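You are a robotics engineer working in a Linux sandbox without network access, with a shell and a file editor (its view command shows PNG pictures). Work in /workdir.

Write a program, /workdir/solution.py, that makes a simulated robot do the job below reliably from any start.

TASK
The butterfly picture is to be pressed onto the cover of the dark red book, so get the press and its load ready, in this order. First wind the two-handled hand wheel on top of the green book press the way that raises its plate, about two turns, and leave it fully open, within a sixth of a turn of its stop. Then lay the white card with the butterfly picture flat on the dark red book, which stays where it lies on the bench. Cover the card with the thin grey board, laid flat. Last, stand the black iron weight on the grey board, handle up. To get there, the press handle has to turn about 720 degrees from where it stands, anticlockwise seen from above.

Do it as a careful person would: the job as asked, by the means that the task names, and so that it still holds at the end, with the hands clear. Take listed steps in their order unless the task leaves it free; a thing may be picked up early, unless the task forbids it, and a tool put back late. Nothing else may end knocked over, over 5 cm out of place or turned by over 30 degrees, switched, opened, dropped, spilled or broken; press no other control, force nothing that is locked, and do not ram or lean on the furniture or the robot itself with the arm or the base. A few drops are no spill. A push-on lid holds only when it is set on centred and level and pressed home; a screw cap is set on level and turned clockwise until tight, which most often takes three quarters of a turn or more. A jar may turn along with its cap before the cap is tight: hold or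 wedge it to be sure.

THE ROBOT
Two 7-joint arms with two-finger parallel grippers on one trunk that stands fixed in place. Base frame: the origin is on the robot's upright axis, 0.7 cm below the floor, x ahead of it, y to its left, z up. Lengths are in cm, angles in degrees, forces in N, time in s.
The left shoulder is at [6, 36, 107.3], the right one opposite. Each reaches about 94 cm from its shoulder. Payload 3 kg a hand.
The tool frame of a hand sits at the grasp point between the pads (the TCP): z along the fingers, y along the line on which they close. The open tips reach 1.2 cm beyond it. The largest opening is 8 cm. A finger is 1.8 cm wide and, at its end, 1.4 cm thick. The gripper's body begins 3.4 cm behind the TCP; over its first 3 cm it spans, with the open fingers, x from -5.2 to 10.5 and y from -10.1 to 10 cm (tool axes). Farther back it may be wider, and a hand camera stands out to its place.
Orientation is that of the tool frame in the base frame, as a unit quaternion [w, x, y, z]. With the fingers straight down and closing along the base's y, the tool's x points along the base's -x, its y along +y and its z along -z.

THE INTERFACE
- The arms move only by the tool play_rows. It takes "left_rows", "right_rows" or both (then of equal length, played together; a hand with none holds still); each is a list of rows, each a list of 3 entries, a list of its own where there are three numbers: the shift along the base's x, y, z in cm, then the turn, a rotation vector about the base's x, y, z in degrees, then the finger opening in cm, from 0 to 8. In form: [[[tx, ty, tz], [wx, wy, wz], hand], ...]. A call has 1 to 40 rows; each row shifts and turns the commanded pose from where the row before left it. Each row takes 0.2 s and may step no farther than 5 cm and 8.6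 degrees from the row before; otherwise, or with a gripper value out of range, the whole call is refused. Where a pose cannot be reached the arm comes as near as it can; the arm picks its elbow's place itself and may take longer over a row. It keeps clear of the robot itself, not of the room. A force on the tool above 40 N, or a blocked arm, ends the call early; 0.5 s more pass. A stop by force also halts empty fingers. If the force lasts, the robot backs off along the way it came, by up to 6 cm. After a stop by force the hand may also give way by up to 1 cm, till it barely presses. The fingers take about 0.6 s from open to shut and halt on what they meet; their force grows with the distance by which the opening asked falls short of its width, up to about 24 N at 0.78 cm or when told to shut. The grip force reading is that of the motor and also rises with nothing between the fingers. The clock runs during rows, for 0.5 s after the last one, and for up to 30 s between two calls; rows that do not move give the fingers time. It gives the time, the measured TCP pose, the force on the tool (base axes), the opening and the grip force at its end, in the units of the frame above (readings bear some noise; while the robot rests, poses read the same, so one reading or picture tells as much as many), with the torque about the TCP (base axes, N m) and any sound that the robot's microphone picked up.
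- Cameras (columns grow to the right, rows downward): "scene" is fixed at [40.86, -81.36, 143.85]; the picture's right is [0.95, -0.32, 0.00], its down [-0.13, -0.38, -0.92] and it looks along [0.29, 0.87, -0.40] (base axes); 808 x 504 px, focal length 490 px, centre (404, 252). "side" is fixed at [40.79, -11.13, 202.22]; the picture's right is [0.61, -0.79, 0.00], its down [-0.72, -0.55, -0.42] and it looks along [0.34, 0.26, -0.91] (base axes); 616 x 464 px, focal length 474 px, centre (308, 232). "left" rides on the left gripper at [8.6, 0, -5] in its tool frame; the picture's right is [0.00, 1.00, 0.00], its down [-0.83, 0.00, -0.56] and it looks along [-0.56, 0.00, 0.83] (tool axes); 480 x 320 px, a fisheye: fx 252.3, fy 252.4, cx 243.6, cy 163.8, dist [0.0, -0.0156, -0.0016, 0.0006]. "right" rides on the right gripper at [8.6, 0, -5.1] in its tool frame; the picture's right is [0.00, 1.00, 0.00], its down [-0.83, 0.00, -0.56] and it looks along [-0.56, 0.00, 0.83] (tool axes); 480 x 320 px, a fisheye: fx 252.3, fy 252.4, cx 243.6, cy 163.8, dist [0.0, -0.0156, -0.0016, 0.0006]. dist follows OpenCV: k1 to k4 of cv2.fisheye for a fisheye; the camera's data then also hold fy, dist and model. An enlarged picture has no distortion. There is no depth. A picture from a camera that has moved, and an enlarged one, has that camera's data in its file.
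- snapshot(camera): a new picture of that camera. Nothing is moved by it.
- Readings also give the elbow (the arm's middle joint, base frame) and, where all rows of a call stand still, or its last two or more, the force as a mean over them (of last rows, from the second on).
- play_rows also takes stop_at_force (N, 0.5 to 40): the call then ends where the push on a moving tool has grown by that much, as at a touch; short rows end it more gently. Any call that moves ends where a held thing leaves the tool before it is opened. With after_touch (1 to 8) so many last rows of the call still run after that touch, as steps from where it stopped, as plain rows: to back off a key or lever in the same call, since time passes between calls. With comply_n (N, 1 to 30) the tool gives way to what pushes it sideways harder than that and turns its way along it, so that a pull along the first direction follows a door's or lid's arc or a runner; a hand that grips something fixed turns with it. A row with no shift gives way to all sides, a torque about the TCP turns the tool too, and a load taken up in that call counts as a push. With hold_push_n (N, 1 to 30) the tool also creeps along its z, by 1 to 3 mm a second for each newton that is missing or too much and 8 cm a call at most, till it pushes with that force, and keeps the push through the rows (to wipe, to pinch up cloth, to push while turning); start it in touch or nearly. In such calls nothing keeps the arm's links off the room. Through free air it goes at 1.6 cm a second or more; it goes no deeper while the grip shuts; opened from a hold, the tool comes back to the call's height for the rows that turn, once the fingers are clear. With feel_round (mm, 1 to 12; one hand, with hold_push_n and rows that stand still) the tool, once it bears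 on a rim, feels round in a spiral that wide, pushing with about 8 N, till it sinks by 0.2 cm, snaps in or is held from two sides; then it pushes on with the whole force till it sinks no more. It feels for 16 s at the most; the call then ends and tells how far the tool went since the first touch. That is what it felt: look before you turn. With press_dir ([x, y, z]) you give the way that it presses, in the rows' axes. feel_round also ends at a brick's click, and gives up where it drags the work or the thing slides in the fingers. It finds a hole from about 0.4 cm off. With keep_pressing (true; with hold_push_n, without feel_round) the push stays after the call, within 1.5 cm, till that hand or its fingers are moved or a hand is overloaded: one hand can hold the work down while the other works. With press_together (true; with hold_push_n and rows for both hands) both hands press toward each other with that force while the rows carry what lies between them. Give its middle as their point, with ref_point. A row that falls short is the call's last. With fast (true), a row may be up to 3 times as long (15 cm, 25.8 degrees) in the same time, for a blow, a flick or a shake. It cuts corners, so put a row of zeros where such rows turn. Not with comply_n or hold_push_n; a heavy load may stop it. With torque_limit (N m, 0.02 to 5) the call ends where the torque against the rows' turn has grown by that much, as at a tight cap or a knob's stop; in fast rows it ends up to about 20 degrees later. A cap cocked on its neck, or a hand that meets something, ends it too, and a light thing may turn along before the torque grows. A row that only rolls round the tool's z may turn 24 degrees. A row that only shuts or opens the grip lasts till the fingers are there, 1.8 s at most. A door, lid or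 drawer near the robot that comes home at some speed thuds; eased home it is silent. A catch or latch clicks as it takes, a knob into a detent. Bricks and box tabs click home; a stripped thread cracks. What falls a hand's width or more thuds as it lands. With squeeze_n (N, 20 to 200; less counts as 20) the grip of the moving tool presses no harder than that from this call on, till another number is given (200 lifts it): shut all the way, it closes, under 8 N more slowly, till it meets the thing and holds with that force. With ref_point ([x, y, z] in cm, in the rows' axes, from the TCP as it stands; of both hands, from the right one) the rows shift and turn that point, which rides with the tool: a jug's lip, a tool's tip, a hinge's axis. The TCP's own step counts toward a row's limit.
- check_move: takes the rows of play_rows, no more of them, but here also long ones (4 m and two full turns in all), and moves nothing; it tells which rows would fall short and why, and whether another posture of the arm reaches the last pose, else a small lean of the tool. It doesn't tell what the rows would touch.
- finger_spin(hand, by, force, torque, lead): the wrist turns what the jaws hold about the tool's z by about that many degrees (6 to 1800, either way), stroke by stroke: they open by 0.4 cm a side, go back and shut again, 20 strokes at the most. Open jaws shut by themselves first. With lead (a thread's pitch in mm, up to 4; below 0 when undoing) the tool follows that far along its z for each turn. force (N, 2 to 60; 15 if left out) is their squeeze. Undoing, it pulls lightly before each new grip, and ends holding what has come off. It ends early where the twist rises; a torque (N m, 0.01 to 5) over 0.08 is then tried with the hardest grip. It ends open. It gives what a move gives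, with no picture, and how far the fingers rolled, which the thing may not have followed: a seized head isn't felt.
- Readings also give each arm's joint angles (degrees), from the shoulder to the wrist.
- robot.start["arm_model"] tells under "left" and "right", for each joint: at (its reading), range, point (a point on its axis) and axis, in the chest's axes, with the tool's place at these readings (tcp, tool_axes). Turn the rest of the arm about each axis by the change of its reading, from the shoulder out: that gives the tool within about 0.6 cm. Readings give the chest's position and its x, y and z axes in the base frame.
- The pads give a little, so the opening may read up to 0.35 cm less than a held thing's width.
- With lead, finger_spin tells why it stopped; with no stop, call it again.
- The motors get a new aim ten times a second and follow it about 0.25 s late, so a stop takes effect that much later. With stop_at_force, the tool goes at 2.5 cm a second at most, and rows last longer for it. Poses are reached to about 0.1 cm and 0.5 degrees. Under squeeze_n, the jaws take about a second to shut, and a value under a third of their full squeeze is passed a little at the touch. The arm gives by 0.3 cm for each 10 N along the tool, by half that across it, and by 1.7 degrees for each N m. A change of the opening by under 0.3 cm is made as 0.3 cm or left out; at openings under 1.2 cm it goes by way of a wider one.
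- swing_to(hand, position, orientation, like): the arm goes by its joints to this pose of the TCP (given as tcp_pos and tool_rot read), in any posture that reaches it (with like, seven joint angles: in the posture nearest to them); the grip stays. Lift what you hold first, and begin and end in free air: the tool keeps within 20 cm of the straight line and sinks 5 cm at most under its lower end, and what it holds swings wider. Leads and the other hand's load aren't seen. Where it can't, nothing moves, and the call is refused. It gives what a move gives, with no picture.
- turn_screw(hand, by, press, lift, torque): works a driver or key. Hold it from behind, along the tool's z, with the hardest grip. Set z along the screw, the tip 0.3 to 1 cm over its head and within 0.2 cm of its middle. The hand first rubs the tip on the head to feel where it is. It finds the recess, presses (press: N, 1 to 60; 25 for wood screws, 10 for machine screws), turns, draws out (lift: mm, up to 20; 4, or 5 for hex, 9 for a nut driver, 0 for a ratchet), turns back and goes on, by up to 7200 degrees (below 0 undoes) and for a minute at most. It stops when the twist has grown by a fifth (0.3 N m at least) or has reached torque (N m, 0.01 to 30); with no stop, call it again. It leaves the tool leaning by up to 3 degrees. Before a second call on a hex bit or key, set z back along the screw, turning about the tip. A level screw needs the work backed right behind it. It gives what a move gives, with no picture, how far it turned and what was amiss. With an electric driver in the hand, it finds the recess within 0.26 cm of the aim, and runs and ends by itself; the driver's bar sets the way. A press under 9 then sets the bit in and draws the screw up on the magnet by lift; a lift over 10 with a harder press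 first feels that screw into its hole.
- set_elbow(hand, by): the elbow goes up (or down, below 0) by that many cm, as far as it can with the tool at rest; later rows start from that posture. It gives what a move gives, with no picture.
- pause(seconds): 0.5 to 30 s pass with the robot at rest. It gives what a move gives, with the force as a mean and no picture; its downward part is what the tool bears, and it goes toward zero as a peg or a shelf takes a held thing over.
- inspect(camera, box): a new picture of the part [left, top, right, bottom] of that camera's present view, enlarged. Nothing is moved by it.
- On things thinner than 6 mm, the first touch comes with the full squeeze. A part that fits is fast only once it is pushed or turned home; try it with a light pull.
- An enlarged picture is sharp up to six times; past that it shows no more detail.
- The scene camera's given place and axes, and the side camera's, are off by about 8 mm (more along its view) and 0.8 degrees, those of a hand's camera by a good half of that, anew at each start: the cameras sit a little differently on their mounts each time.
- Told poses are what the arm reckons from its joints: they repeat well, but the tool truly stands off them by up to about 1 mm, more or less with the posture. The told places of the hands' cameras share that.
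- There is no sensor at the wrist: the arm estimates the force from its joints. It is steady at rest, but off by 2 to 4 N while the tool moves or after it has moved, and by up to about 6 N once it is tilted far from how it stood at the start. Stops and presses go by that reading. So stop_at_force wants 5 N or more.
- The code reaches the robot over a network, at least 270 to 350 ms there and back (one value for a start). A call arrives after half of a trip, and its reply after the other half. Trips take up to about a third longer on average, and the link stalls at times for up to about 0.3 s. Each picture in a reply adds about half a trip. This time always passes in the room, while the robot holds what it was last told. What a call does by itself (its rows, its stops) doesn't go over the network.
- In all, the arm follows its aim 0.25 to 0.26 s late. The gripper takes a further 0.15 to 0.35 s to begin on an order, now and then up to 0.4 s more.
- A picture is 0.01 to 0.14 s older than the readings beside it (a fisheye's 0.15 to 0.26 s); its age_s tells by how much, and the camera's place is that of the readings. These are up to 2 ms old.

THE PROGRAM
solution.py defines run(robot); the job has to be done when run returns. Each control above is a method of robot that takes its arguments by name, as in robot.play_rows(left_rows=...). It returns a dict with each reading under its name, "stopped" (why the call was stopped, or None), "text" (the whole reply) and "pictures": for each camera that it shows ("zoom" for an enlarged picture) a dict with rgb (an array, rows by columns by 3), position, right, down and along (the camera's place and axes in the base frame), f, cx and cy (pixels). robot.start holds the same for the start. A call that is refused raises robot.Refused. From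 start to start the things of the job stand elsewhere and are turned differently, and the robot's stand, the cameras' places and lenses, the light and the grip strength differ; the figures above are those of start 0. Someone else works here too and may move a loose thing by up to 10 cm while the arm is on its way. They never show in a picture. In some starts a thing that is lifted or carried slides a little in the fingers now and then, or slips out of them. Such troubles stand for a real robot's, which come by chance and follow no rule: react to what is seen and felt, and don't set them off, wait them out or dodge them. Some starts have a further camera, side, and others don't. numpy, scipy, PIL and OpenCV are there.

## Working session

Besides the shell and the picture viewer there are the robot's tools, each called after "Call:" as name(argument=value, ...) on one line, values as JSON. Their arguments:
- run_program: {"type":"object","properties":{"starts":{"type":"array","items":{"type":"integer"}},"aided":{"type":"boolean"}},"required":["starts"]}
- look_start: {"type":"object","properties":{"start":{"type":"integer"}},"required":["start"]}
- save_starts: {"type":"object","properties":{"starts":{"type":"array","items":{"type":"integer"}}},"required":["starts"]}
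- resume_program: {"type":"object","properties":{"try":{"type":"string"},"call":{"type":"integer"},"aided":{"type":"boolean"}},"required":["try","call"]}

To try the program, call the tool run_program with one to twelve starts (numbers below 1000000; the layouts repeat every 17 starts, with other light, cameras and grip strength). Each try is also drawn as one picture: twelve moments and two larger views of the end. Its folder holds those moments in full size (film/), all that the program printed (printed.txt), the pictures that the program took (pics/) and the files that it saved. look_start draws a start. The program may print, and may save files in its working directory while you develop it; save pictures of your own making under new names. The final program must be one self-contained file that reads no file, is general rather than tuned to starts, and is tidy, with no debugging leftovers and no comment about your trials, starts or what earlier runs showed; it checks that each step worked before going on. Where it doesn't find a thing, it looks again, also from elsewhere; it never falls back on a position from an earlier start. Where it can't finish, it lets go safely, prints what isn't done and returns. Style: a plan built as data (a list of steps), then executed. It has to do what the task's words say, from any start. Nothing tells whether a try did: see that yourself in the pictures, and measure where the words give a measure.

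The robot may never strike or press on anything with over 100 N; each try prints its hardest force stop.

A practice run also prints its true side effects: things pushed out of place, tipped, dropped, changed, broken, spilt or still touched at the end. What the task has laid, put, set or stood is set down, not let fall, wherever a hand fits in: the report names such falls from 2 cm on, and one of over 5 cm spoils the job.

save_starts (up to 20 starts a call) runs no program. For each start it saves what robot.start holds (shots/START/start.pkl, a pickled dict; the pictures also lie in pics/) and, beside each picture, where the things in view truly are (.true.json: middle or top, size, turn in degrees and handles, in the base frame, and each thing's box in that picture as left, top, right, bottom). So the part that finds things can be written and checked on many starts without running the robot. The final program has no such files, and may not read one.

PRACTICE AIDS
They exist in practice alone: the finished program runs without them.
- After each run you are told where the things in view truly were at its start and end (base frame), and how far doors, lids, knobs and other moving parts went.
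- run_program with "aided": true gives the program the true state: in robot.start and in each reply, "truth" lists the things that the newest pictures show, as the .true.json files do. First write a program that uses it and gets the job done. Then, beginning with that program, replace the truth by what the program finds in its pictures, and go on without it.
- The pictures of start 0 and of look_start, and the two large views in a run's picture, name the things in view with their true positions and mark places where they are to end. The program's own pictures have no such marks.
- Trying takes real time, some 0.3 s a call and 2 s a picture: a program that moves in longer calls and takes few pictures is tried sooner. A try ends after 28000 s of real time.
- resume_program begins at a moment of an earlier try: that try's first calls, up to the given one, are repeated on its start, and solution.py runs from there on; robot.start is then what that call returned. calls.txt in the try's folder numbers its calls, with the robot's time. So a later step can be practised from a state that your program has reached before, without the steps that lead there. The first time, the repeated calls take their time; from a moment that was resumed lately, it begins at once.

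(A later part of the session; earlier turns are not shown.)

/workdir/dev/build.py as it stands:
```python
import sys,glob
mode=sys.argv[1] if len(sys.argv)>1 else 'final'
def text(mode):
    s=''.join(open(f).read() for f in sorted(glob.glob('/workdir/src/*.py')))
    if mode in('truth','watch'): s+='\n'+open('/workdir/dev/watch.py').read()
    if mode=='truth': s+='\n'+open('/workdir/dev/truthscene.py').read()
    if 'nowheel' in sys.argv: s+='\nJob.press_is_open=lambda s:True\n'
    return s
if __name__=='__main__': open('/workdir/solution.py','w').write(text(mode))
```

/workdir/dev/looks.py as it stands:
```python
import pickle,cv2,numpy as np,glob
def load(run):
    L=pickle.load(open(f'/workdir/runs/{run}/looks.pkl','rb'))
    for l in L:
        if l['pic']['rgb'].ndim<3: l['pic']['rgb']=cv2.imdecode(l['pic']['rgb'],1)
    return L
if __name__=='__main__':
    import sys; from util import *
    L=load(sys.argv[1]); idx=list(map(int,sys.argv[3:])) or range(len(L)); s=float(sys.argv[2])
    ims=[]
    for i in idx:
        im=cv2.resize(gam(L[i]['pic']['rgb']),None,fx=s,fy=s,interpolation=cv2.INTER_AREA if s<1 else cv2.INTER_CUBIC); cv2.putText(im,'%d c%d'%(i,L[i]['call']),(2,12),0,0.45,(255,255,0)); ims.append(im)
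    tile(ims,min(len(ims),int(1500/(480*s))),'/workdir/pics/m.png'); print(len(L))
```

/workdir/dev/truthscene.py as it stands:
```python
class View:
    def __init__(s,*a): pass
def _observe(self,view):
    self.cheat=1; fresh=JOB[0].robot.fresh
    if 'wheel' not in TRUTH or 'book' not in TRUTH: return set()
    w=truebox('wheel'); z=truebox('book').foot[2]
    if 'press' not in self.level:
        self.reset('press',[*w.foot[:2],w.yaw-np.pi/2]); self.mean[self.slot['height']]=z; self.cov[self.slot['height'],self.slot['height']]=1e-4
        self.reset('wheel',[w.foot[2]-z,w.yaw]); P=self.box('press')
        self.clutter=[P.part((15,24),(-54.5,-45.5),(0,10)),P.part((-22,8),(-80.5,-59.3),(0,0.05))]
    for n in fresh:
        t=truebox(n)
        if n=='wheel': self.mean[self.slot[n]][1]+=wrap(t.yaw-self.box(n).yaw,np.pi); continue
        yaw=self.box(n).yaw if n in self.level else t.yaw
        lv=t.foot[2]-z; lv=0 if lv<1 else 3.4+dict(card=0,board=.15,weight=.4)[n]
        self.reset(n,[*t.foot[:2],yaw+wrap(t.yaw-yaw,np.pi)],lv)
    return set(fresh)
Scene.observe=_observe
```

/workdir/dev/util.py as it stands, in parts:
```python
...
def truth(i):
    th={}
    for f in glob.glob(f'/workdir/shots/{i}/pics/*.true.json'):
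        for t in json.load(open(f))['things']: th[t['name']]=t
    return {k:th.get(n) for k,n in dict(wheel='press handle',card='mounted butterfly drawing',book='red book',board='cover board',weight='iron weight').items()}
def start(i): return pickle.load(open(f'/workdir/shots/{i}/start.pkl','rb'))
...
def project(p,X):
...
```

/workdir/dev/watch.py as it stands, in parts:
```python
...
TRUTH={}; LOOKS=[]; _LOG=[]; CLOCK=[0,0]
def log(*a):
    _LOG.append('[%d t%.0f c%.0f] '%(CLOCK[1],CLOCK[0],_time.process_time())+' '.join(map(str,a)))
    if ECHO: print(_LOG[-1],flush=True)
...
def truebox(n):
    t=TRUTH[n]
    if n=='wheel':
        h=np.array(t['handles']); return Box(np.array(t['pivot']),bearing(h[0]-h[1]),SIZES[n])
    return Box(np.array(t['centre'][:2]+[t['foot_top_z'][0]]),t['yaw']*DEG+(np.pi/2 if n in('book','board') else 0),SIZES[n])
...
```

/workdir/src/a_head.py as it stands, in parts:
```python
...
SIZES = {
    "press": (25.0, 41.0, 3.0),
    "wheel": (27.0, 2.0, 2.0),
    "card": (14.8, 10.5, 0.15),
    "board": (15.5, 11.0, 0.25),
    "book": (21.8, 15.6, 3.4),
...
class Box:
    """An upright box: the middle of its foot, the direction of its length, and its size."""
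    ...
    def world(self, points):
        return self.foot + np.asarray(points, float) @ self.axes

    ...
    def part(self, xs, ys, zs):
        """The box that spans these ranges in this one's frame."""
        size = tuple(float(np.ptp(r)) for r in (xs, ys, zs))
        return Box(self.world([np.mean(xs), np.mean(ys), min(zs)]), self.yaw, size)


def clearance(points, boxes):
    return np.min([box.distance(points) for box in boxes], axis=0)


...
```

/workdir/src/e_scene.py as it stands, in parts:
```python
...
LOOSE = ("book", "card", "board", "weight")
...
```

View /workdir/pics/m.png

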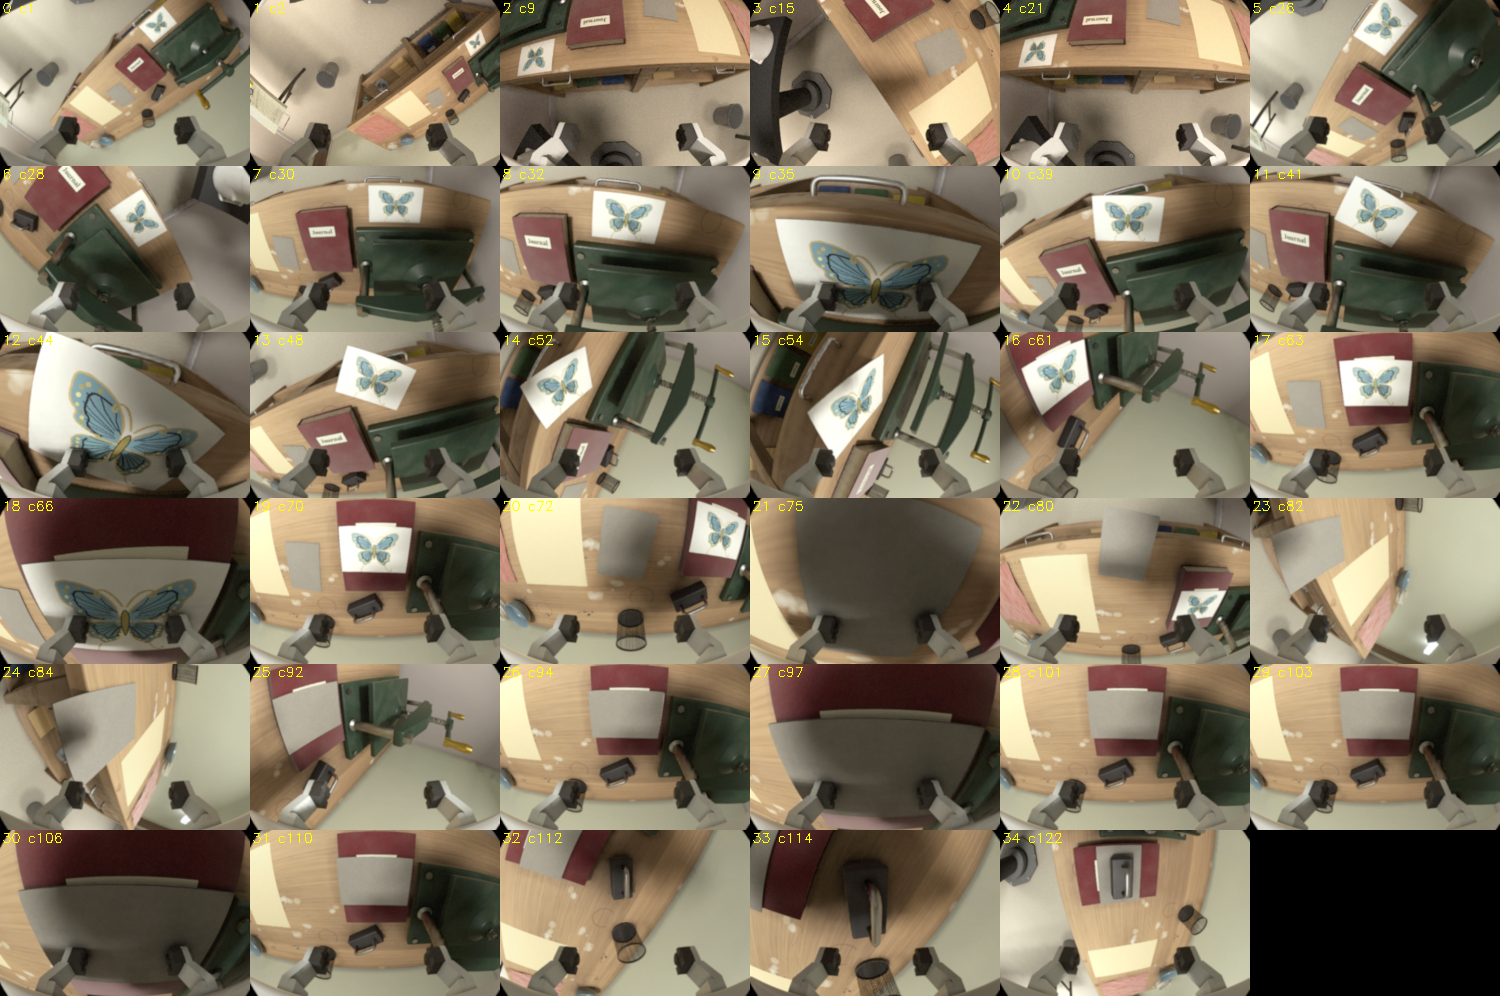

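```bash
cd /workdir/dev && export OMP_NUM_THREADS=1 && python looks.py 012_start0 0.3 && python looks.py 012_start0 1.5 8 9 6 7
```

```text
31
31
```

View /workdir/pics/m.png

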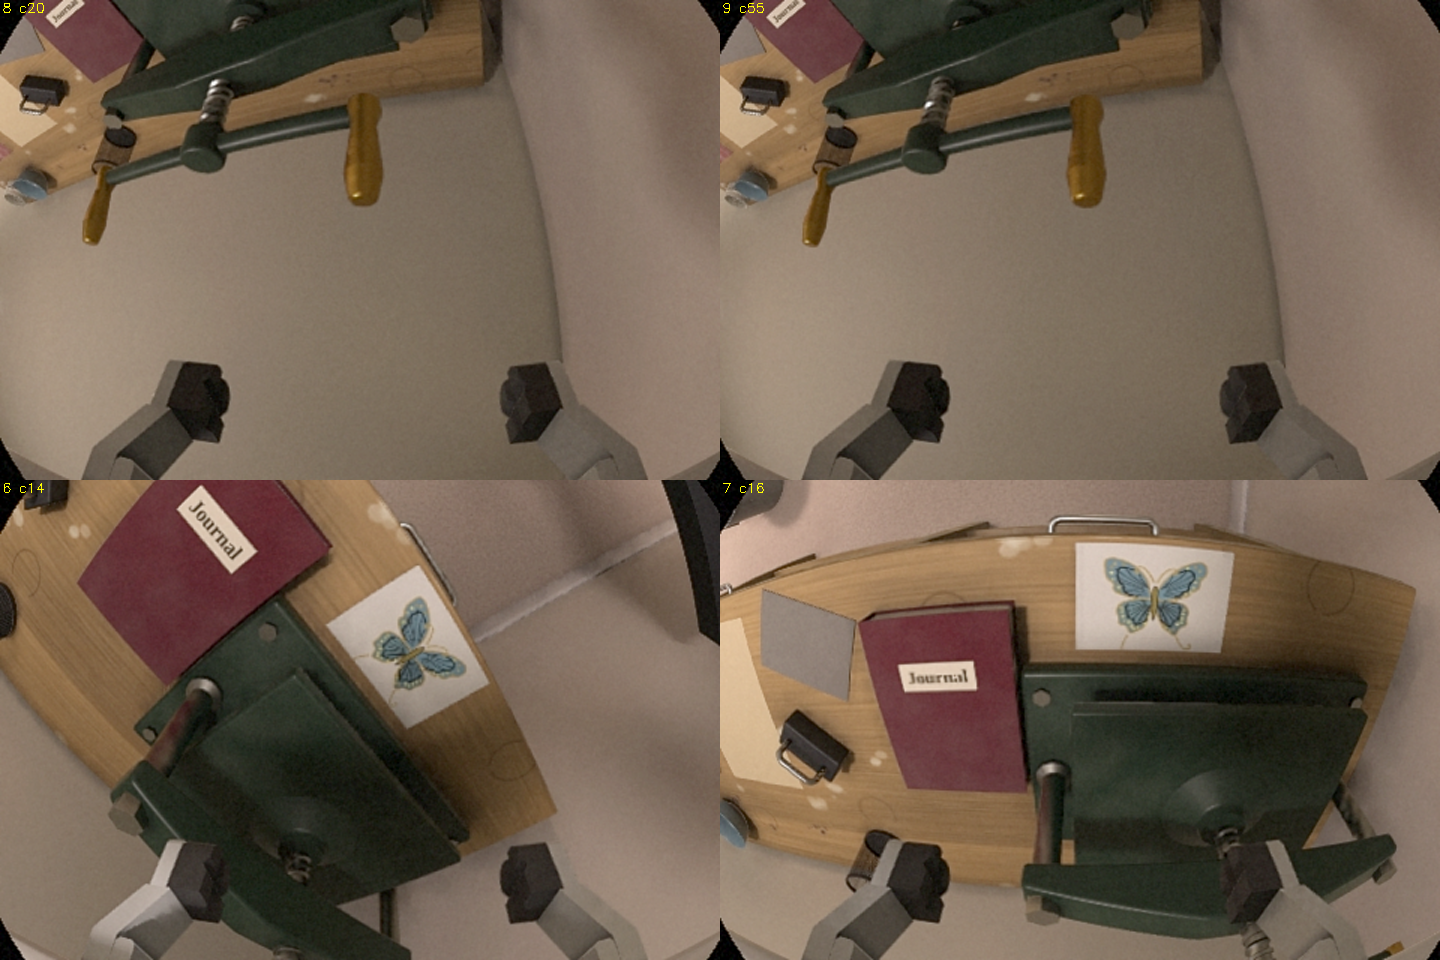

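```bash
cd /workdir/dev && export OMP_NUM_THREADS=1 && cat > stats.py <<'E'
import sys; sys.argv=['x']
from build import text
exec(text('watch'))
from util import *; from looks import load
import collections
S=collections.defaultdict(list)
def feats(rgb):
    l=np.log(cv2.GaussianBlur(rgb.astype(np.float32),(0,0),0.8)+4)
    return l@np.array([[1/3,1/3,1/3],[1,0,-1],[1,-2,1]],np.float32).T
def samp(F,p,X):
    uv=project(p,X); ok=(uv[:,0]>5)&(uv[:,0]<475)&(uv[:,1]>3)&(uv[:,1]<225)&(np.hypot(uv[:,0]-243,uv[:,1]-163)<250)
    uv=uv[ok].round().astype(int); return F[uv[:,1],uv[:,0]]
def g(b,fx,fy,z=1,n=9):
    x,y=np.meshgrid(np.linspace(*fx,n),np.linspace(*fy,n)); return b.world(np.stack([x.ravel()/2,y.ravel()/2,0*x.ravel()+z],1)*b.size)
sets=[]
for r in ['012_start0']+['015_start%d'%i for i in (1,2,7,8,9,13)]: sets.append((r,[(l['pic'],l['name'],l['truth']) for l in load(r)]))
import os
for i in sorted(map(int,os.listdir('../shots'))): s=start(i); sets.append((i,[(s['pictures'][n],n,truth(i)) for n in('left','right')]))
W=[]
for r,L in sets:
    wood={}; P=None
    for p,cam,T in L:
        TRUTH.clear(); TRUTH.update({k:v for k,v in T.items() if v})
        if 'wheel' not in TRUTH or 'book' not in TRUTH: continue
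        if P is None: w=truebox('wheel'); P=Box(np.append(w.foot[:2],truebox('book').foot[2]),w.yaw-np.pi/2,SIZES['press'])
        F=feats(p['rgb'])
        if cam not in wood:
            X=g(P.part((-23,28),(-58,25),(0,0)),(-1,1),(-1,1),n=40); X=X[clearance(X,[P]+[truebox(n) for n in LOOSE if n in TRUTH])>3]
            wood[cam]=np.median(samp(F,p,X),0); W.append(wood[cam]); S['picmedian'].append(np.median(F.reshape(-1,3),0)[None]-wood[cam])
        F=F-wood[cam]
        S['press'].append(samp(F,p,g(P,(-.85,0),(-.7,.7))))
        X=g(P.part((-23,-5),(16,24),(0,0)),(-1,-.5),(-1,1)); S['wood'].append(samp(F,p,X))
        S['paper'].append(samp(F,p,g(P.part((-18,4),(-77,-63),(0,0)),(-1,1),(-1,1))))
        up=[n for n in LOOSE if n in TRUTH and truebox(n).foot[2]>P.foot[2]+1]
        for n in LOOSE:
            if n not in TRUTH: continue
            b=truebox(n)
            if n=='book': X=np.concatenate([g(b,(.75,.88),(-.8,.8)),g(b,(-.75,-.88),(-.8,.8))]);
            elif n=='card':
                if 'board' in up: continue
                X=np.concatenate([g(b,(.8,.88),(-.8,.8)),g(b,(-.8,-.88),(-.8,.8))]); S['wing'].append(samp(F,p,g(b,(-.45,.45),(-.4,.4))))
            elif n=='board':
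                if 'weight' in up: continue
                X=g(b,(-.7,.7),(-.6,.6))
            else: X=g(b,(-.7,.7),(-.6,.6),0.7)
            S[n].append(samp(F,p,X))
print('wood abs',np.percentile(W,[0,50,100],axis=0).T.round(2).tolist())
for k,v in S.items():
    m=np.array([np.median(a,0) for a in v if len(a)>(20 if k!='picmedian' else 0)]); a=np.concatenate(v)
    print('%-9s'%k,len(m),'view medians',*[str(np.percentile(m[:,c],[0,3,50,97,100]).round(2)) for c in range(3)])
    print('%-9s'%'',len(m),'pixels      ',*[str(np.percentile(a[:,c],[2,10,50,90,98]).round(2)) for c in range(3)])
E
python stats.py
```

```text
wood abs [[4.06, 4.4, 4.77], [0.55, 0.73, 1.03], [-0.44, -0.19, 0.03]]
picmedian 80 view medians [-0.23 -0.21  0.1   0.35  0.44] [-0.58 -0.51 -0.39 -0.27 -0.25] [-0.1  -0.05  0.04  0.22  0.24]
          80 pixels       [-0.21 -0.1   0.1   0.27  0.37] [-0.53 -0.48 -0.39 -0.28 -0.26] [-0.06 -0.01  0.04  0.14  0.22]
press     198 view medians [-2.23 -1.88 -1.16 -0.8  -0.7 ] [-0.84 -0.77 -0.63 -0.4  -0.25] [-0.47 -0.42 -0.31 -0.12  0.08]
          198 pixels       [-2.42 -2.01 -1.12 -0.79 -0.59] [-0.84 -0.77 -0.61 -0.4  -0.24] [-0.53 -0.44 -0.3  -0.13  0.01]
wood      105 view medians [-0.85 -0.74 -0.26  0.01  0.1 ] [0.01 0.01 0.07 0.16 0.19] [-0.11 -0.09 -0.02  0.01  0.02]
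          105 pixels       [-0.87 -0.65 -0.24 -0.03  0.06] [-0.01  0.02  0.07  0.15  0.21] [-0.12 -0.07 -0.02  0.01  0.03]
paper     164 view medians [0.53 0.64 0.81 0.99 1.1 ] [-0.66 -0.45 -0.31 -0.2  -0.19] [-0.15 -0.12 -0.01  0.12  0.13]
          164 pixels       [0.6  0.67 0.81 0.95 1.01] [-0.51 -0.38 -0.31 -0.21 -0.19] [-0.13 -0.1  -0.02  0.09  0.13]
book      257 view medians [-1.84 -1.61 -0.58  0.11  0.45] [-0.58 -0.39  0.05  0.32  0.42] [0.08 0.31 0.83 1.21 1.3 ]
          257 pixels       [-1.8  -1.35 -0.56 -0.16  0.21] [-0.41 -0.21  0.05  0.27  0.4 ] [0.24 0.51 0.83 1.08 1.3 ]
wing      199 view medians [-0.69 -0.09  0.24  0.63  0.78] [-1.09 -0.99 -0.7  -0.54 -0.51] [-0.16 -0.11 -0.02  0.15  0.17]
          199 pixels       [-0.42 -0.13  0.29  0.78  0.99] [-1.22 -1.07 -0.71 -0.44 -0.23] [-0.21 -0.12 -0.    0.14  0.2 ]
card      211 view medians [-0.19  0.27  0.8   1.09  1.12] [-0.86 -0.78 -0.56 -0.44 -0.39] [0.01 0.04 0.13 0.28 0.29]
          211 pixels       [-0.04  0.41  0.8   1.05  1.14] [-0.84 -0.69 -0.57 -0.46 -0.33] [0.01 0.06 0.13 0.25 0.29]
board     219 view medians [-1.35 -1.04  0.3   0.6   0.66] [-0.72 -0.65 -0.5  -0.35 -0.25] [-0.01  0.01  0.12  0.29  0.3 ]
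          219 pixels       [-0.95 -0.23  0.29  0.52  0.62] [-0.66 -0.62 -0.5  -0.41 -0.32] [-0.01  0.05  0.12  0.25  0.31]
weight    182 view medians [-1.85 -1.57 -0.86 -0.56 -0.17] [-0.73 -0.71 -0.55 -0.29 -0.08] [0.01 0.05 0.16 0.3  0.31]
          182 pixels       [-1.82 -1.36 -0.88 -0.52 -0.12] [-0.74 -0.69 -0.53 -0.29 -0.08] [-0.01  0.06  0.16  0.28  0.33]
```

```bash
cd /workdir/dev && export OMP_NUM_THREADS=1 && sed 's/F=F-wood\[cam\]/F=F-wood[cam]*[0,0,0]/' stats.py > a.py && python a.py
```

```text
wood abs [[4.06, 4.4, 4.77], [0.55, 0.73, 1.03], [-0.44, -0.19, 0.03]]
picmedian 80 view medians [-0.23 -0.21  0.1   0.35  0.44] [-0.58 -0.51 -0.39 -0.27 -0.25] [-0.1  -0.05  0.04  0.22  0.24]
          80 pixels       [-0.21 -0.1   0.1   0.27  0.37] [-0.53 -0.48 -0.39 -0.28 -0.26] [-0.06 -0.01  0.04  0.14  0.22]
press     198 view medians [2.17 2.38 3.24 3.7  3.85] [-0.15 -0.08  0.1   0.33  0.38] [-0.7  -0.63 -0.49 -0.33 -0.16]
          198 pixels       [2.01 2.39 3.26 3.68 3.91] [-0.13 -0.05  0.11  0.32  0.45] [-0.73 -0.63 -0.49 -0.33 -0.18]
wood      105 view medians [3.52 3.73 4.18 4.51 4.66] [0.58 0.62 0.77 1.02 1.15] [-0.46 -0.38 -0.21 -0.1   0.04]
          105 pixels       [3.58 3.77 4.18 4.45 4.56] [0.6  0.65 0.78 0.97 1.1 ] [-0.4  -0.33 -0.21 -0.13 -0.08]
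paper     164 view medians [4.9  4.99 5.23 5.44 5.49] [0.19 0.29 0.42 0.66 0.69] [-0.37 -0.33 -0.22 -0.1  -0.02]
          164 pixels       [4.95 5.04 5.23 5.39 5.46] [0.26 0.3  0.41 0.57 0.67] [-0.36 -0.29 -0.22 -0.12 -0.09]
book      257 view medians [2.39 2.88 3.86 4.62 4.95] [0.06 0.32 0.76 1.08 1.14] [-0.07  0.11  0.62  0.96  1.08]
          257 pixels       [2.59 3.06 3.85 4.32 4.71] [0.27 0.5  0.77 1.01 1.17] [0.07 0.32 0.62 0.9  1.09]
wing      199 view medians [3.87 4.25 4.69 5.1  5.32] [-0.45 -0.3   0.02  0.22  0.32] [-0.37 -0.3  -0.2  -0.09 -0.05]
          199 pixels       [3.96 4.25 4.72 5.24 5.47] [-0.51 -0.35  0.02  0.28  0.48] [-0.4  -0.3  -0.19 -0.08 -0.02]
card      211 view medians [4.04 4.75 5.26 5.53 5.55] [-0.04 -0.04  0.11  0.31  0.37] [-0.25 -0.14 -0.06  0.05  0.14]
          211 pixels       [4.38 4.81 5.23 5.51 5.55] [-0.04  0.01  0.12  0.28  0.39] [-0.17 -0.12 -0.05  0.02  0.07]
board     219 view medians [3.16 3.4  4.69 5.06 5.19] [0.02 0.06 0.2  0.39 0.49] [-0.28 -0.18 -0.06  0.05  0.13]
          219 pixels       [3.49 4.17 4.7  4.97 5.07] [0.04 0.08 0.2  0.37 0.45] [-0.2  -0.15 -0.06  0.04  0.08]
weight    182 view medians [2.5  2.91 3.53 3.96 4.27] [-0.04 -0.01  0.18  0.38  0.49] [-0.19 -0.14 -0.03  0.08  0.16]
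          182 pixels       [2.61 3.06 3.52 3.93 4.36] [-0.03  0.03  0.2   0.43  0.63] [-0.2  -0.12 -0.03  0.07  0.13]
```

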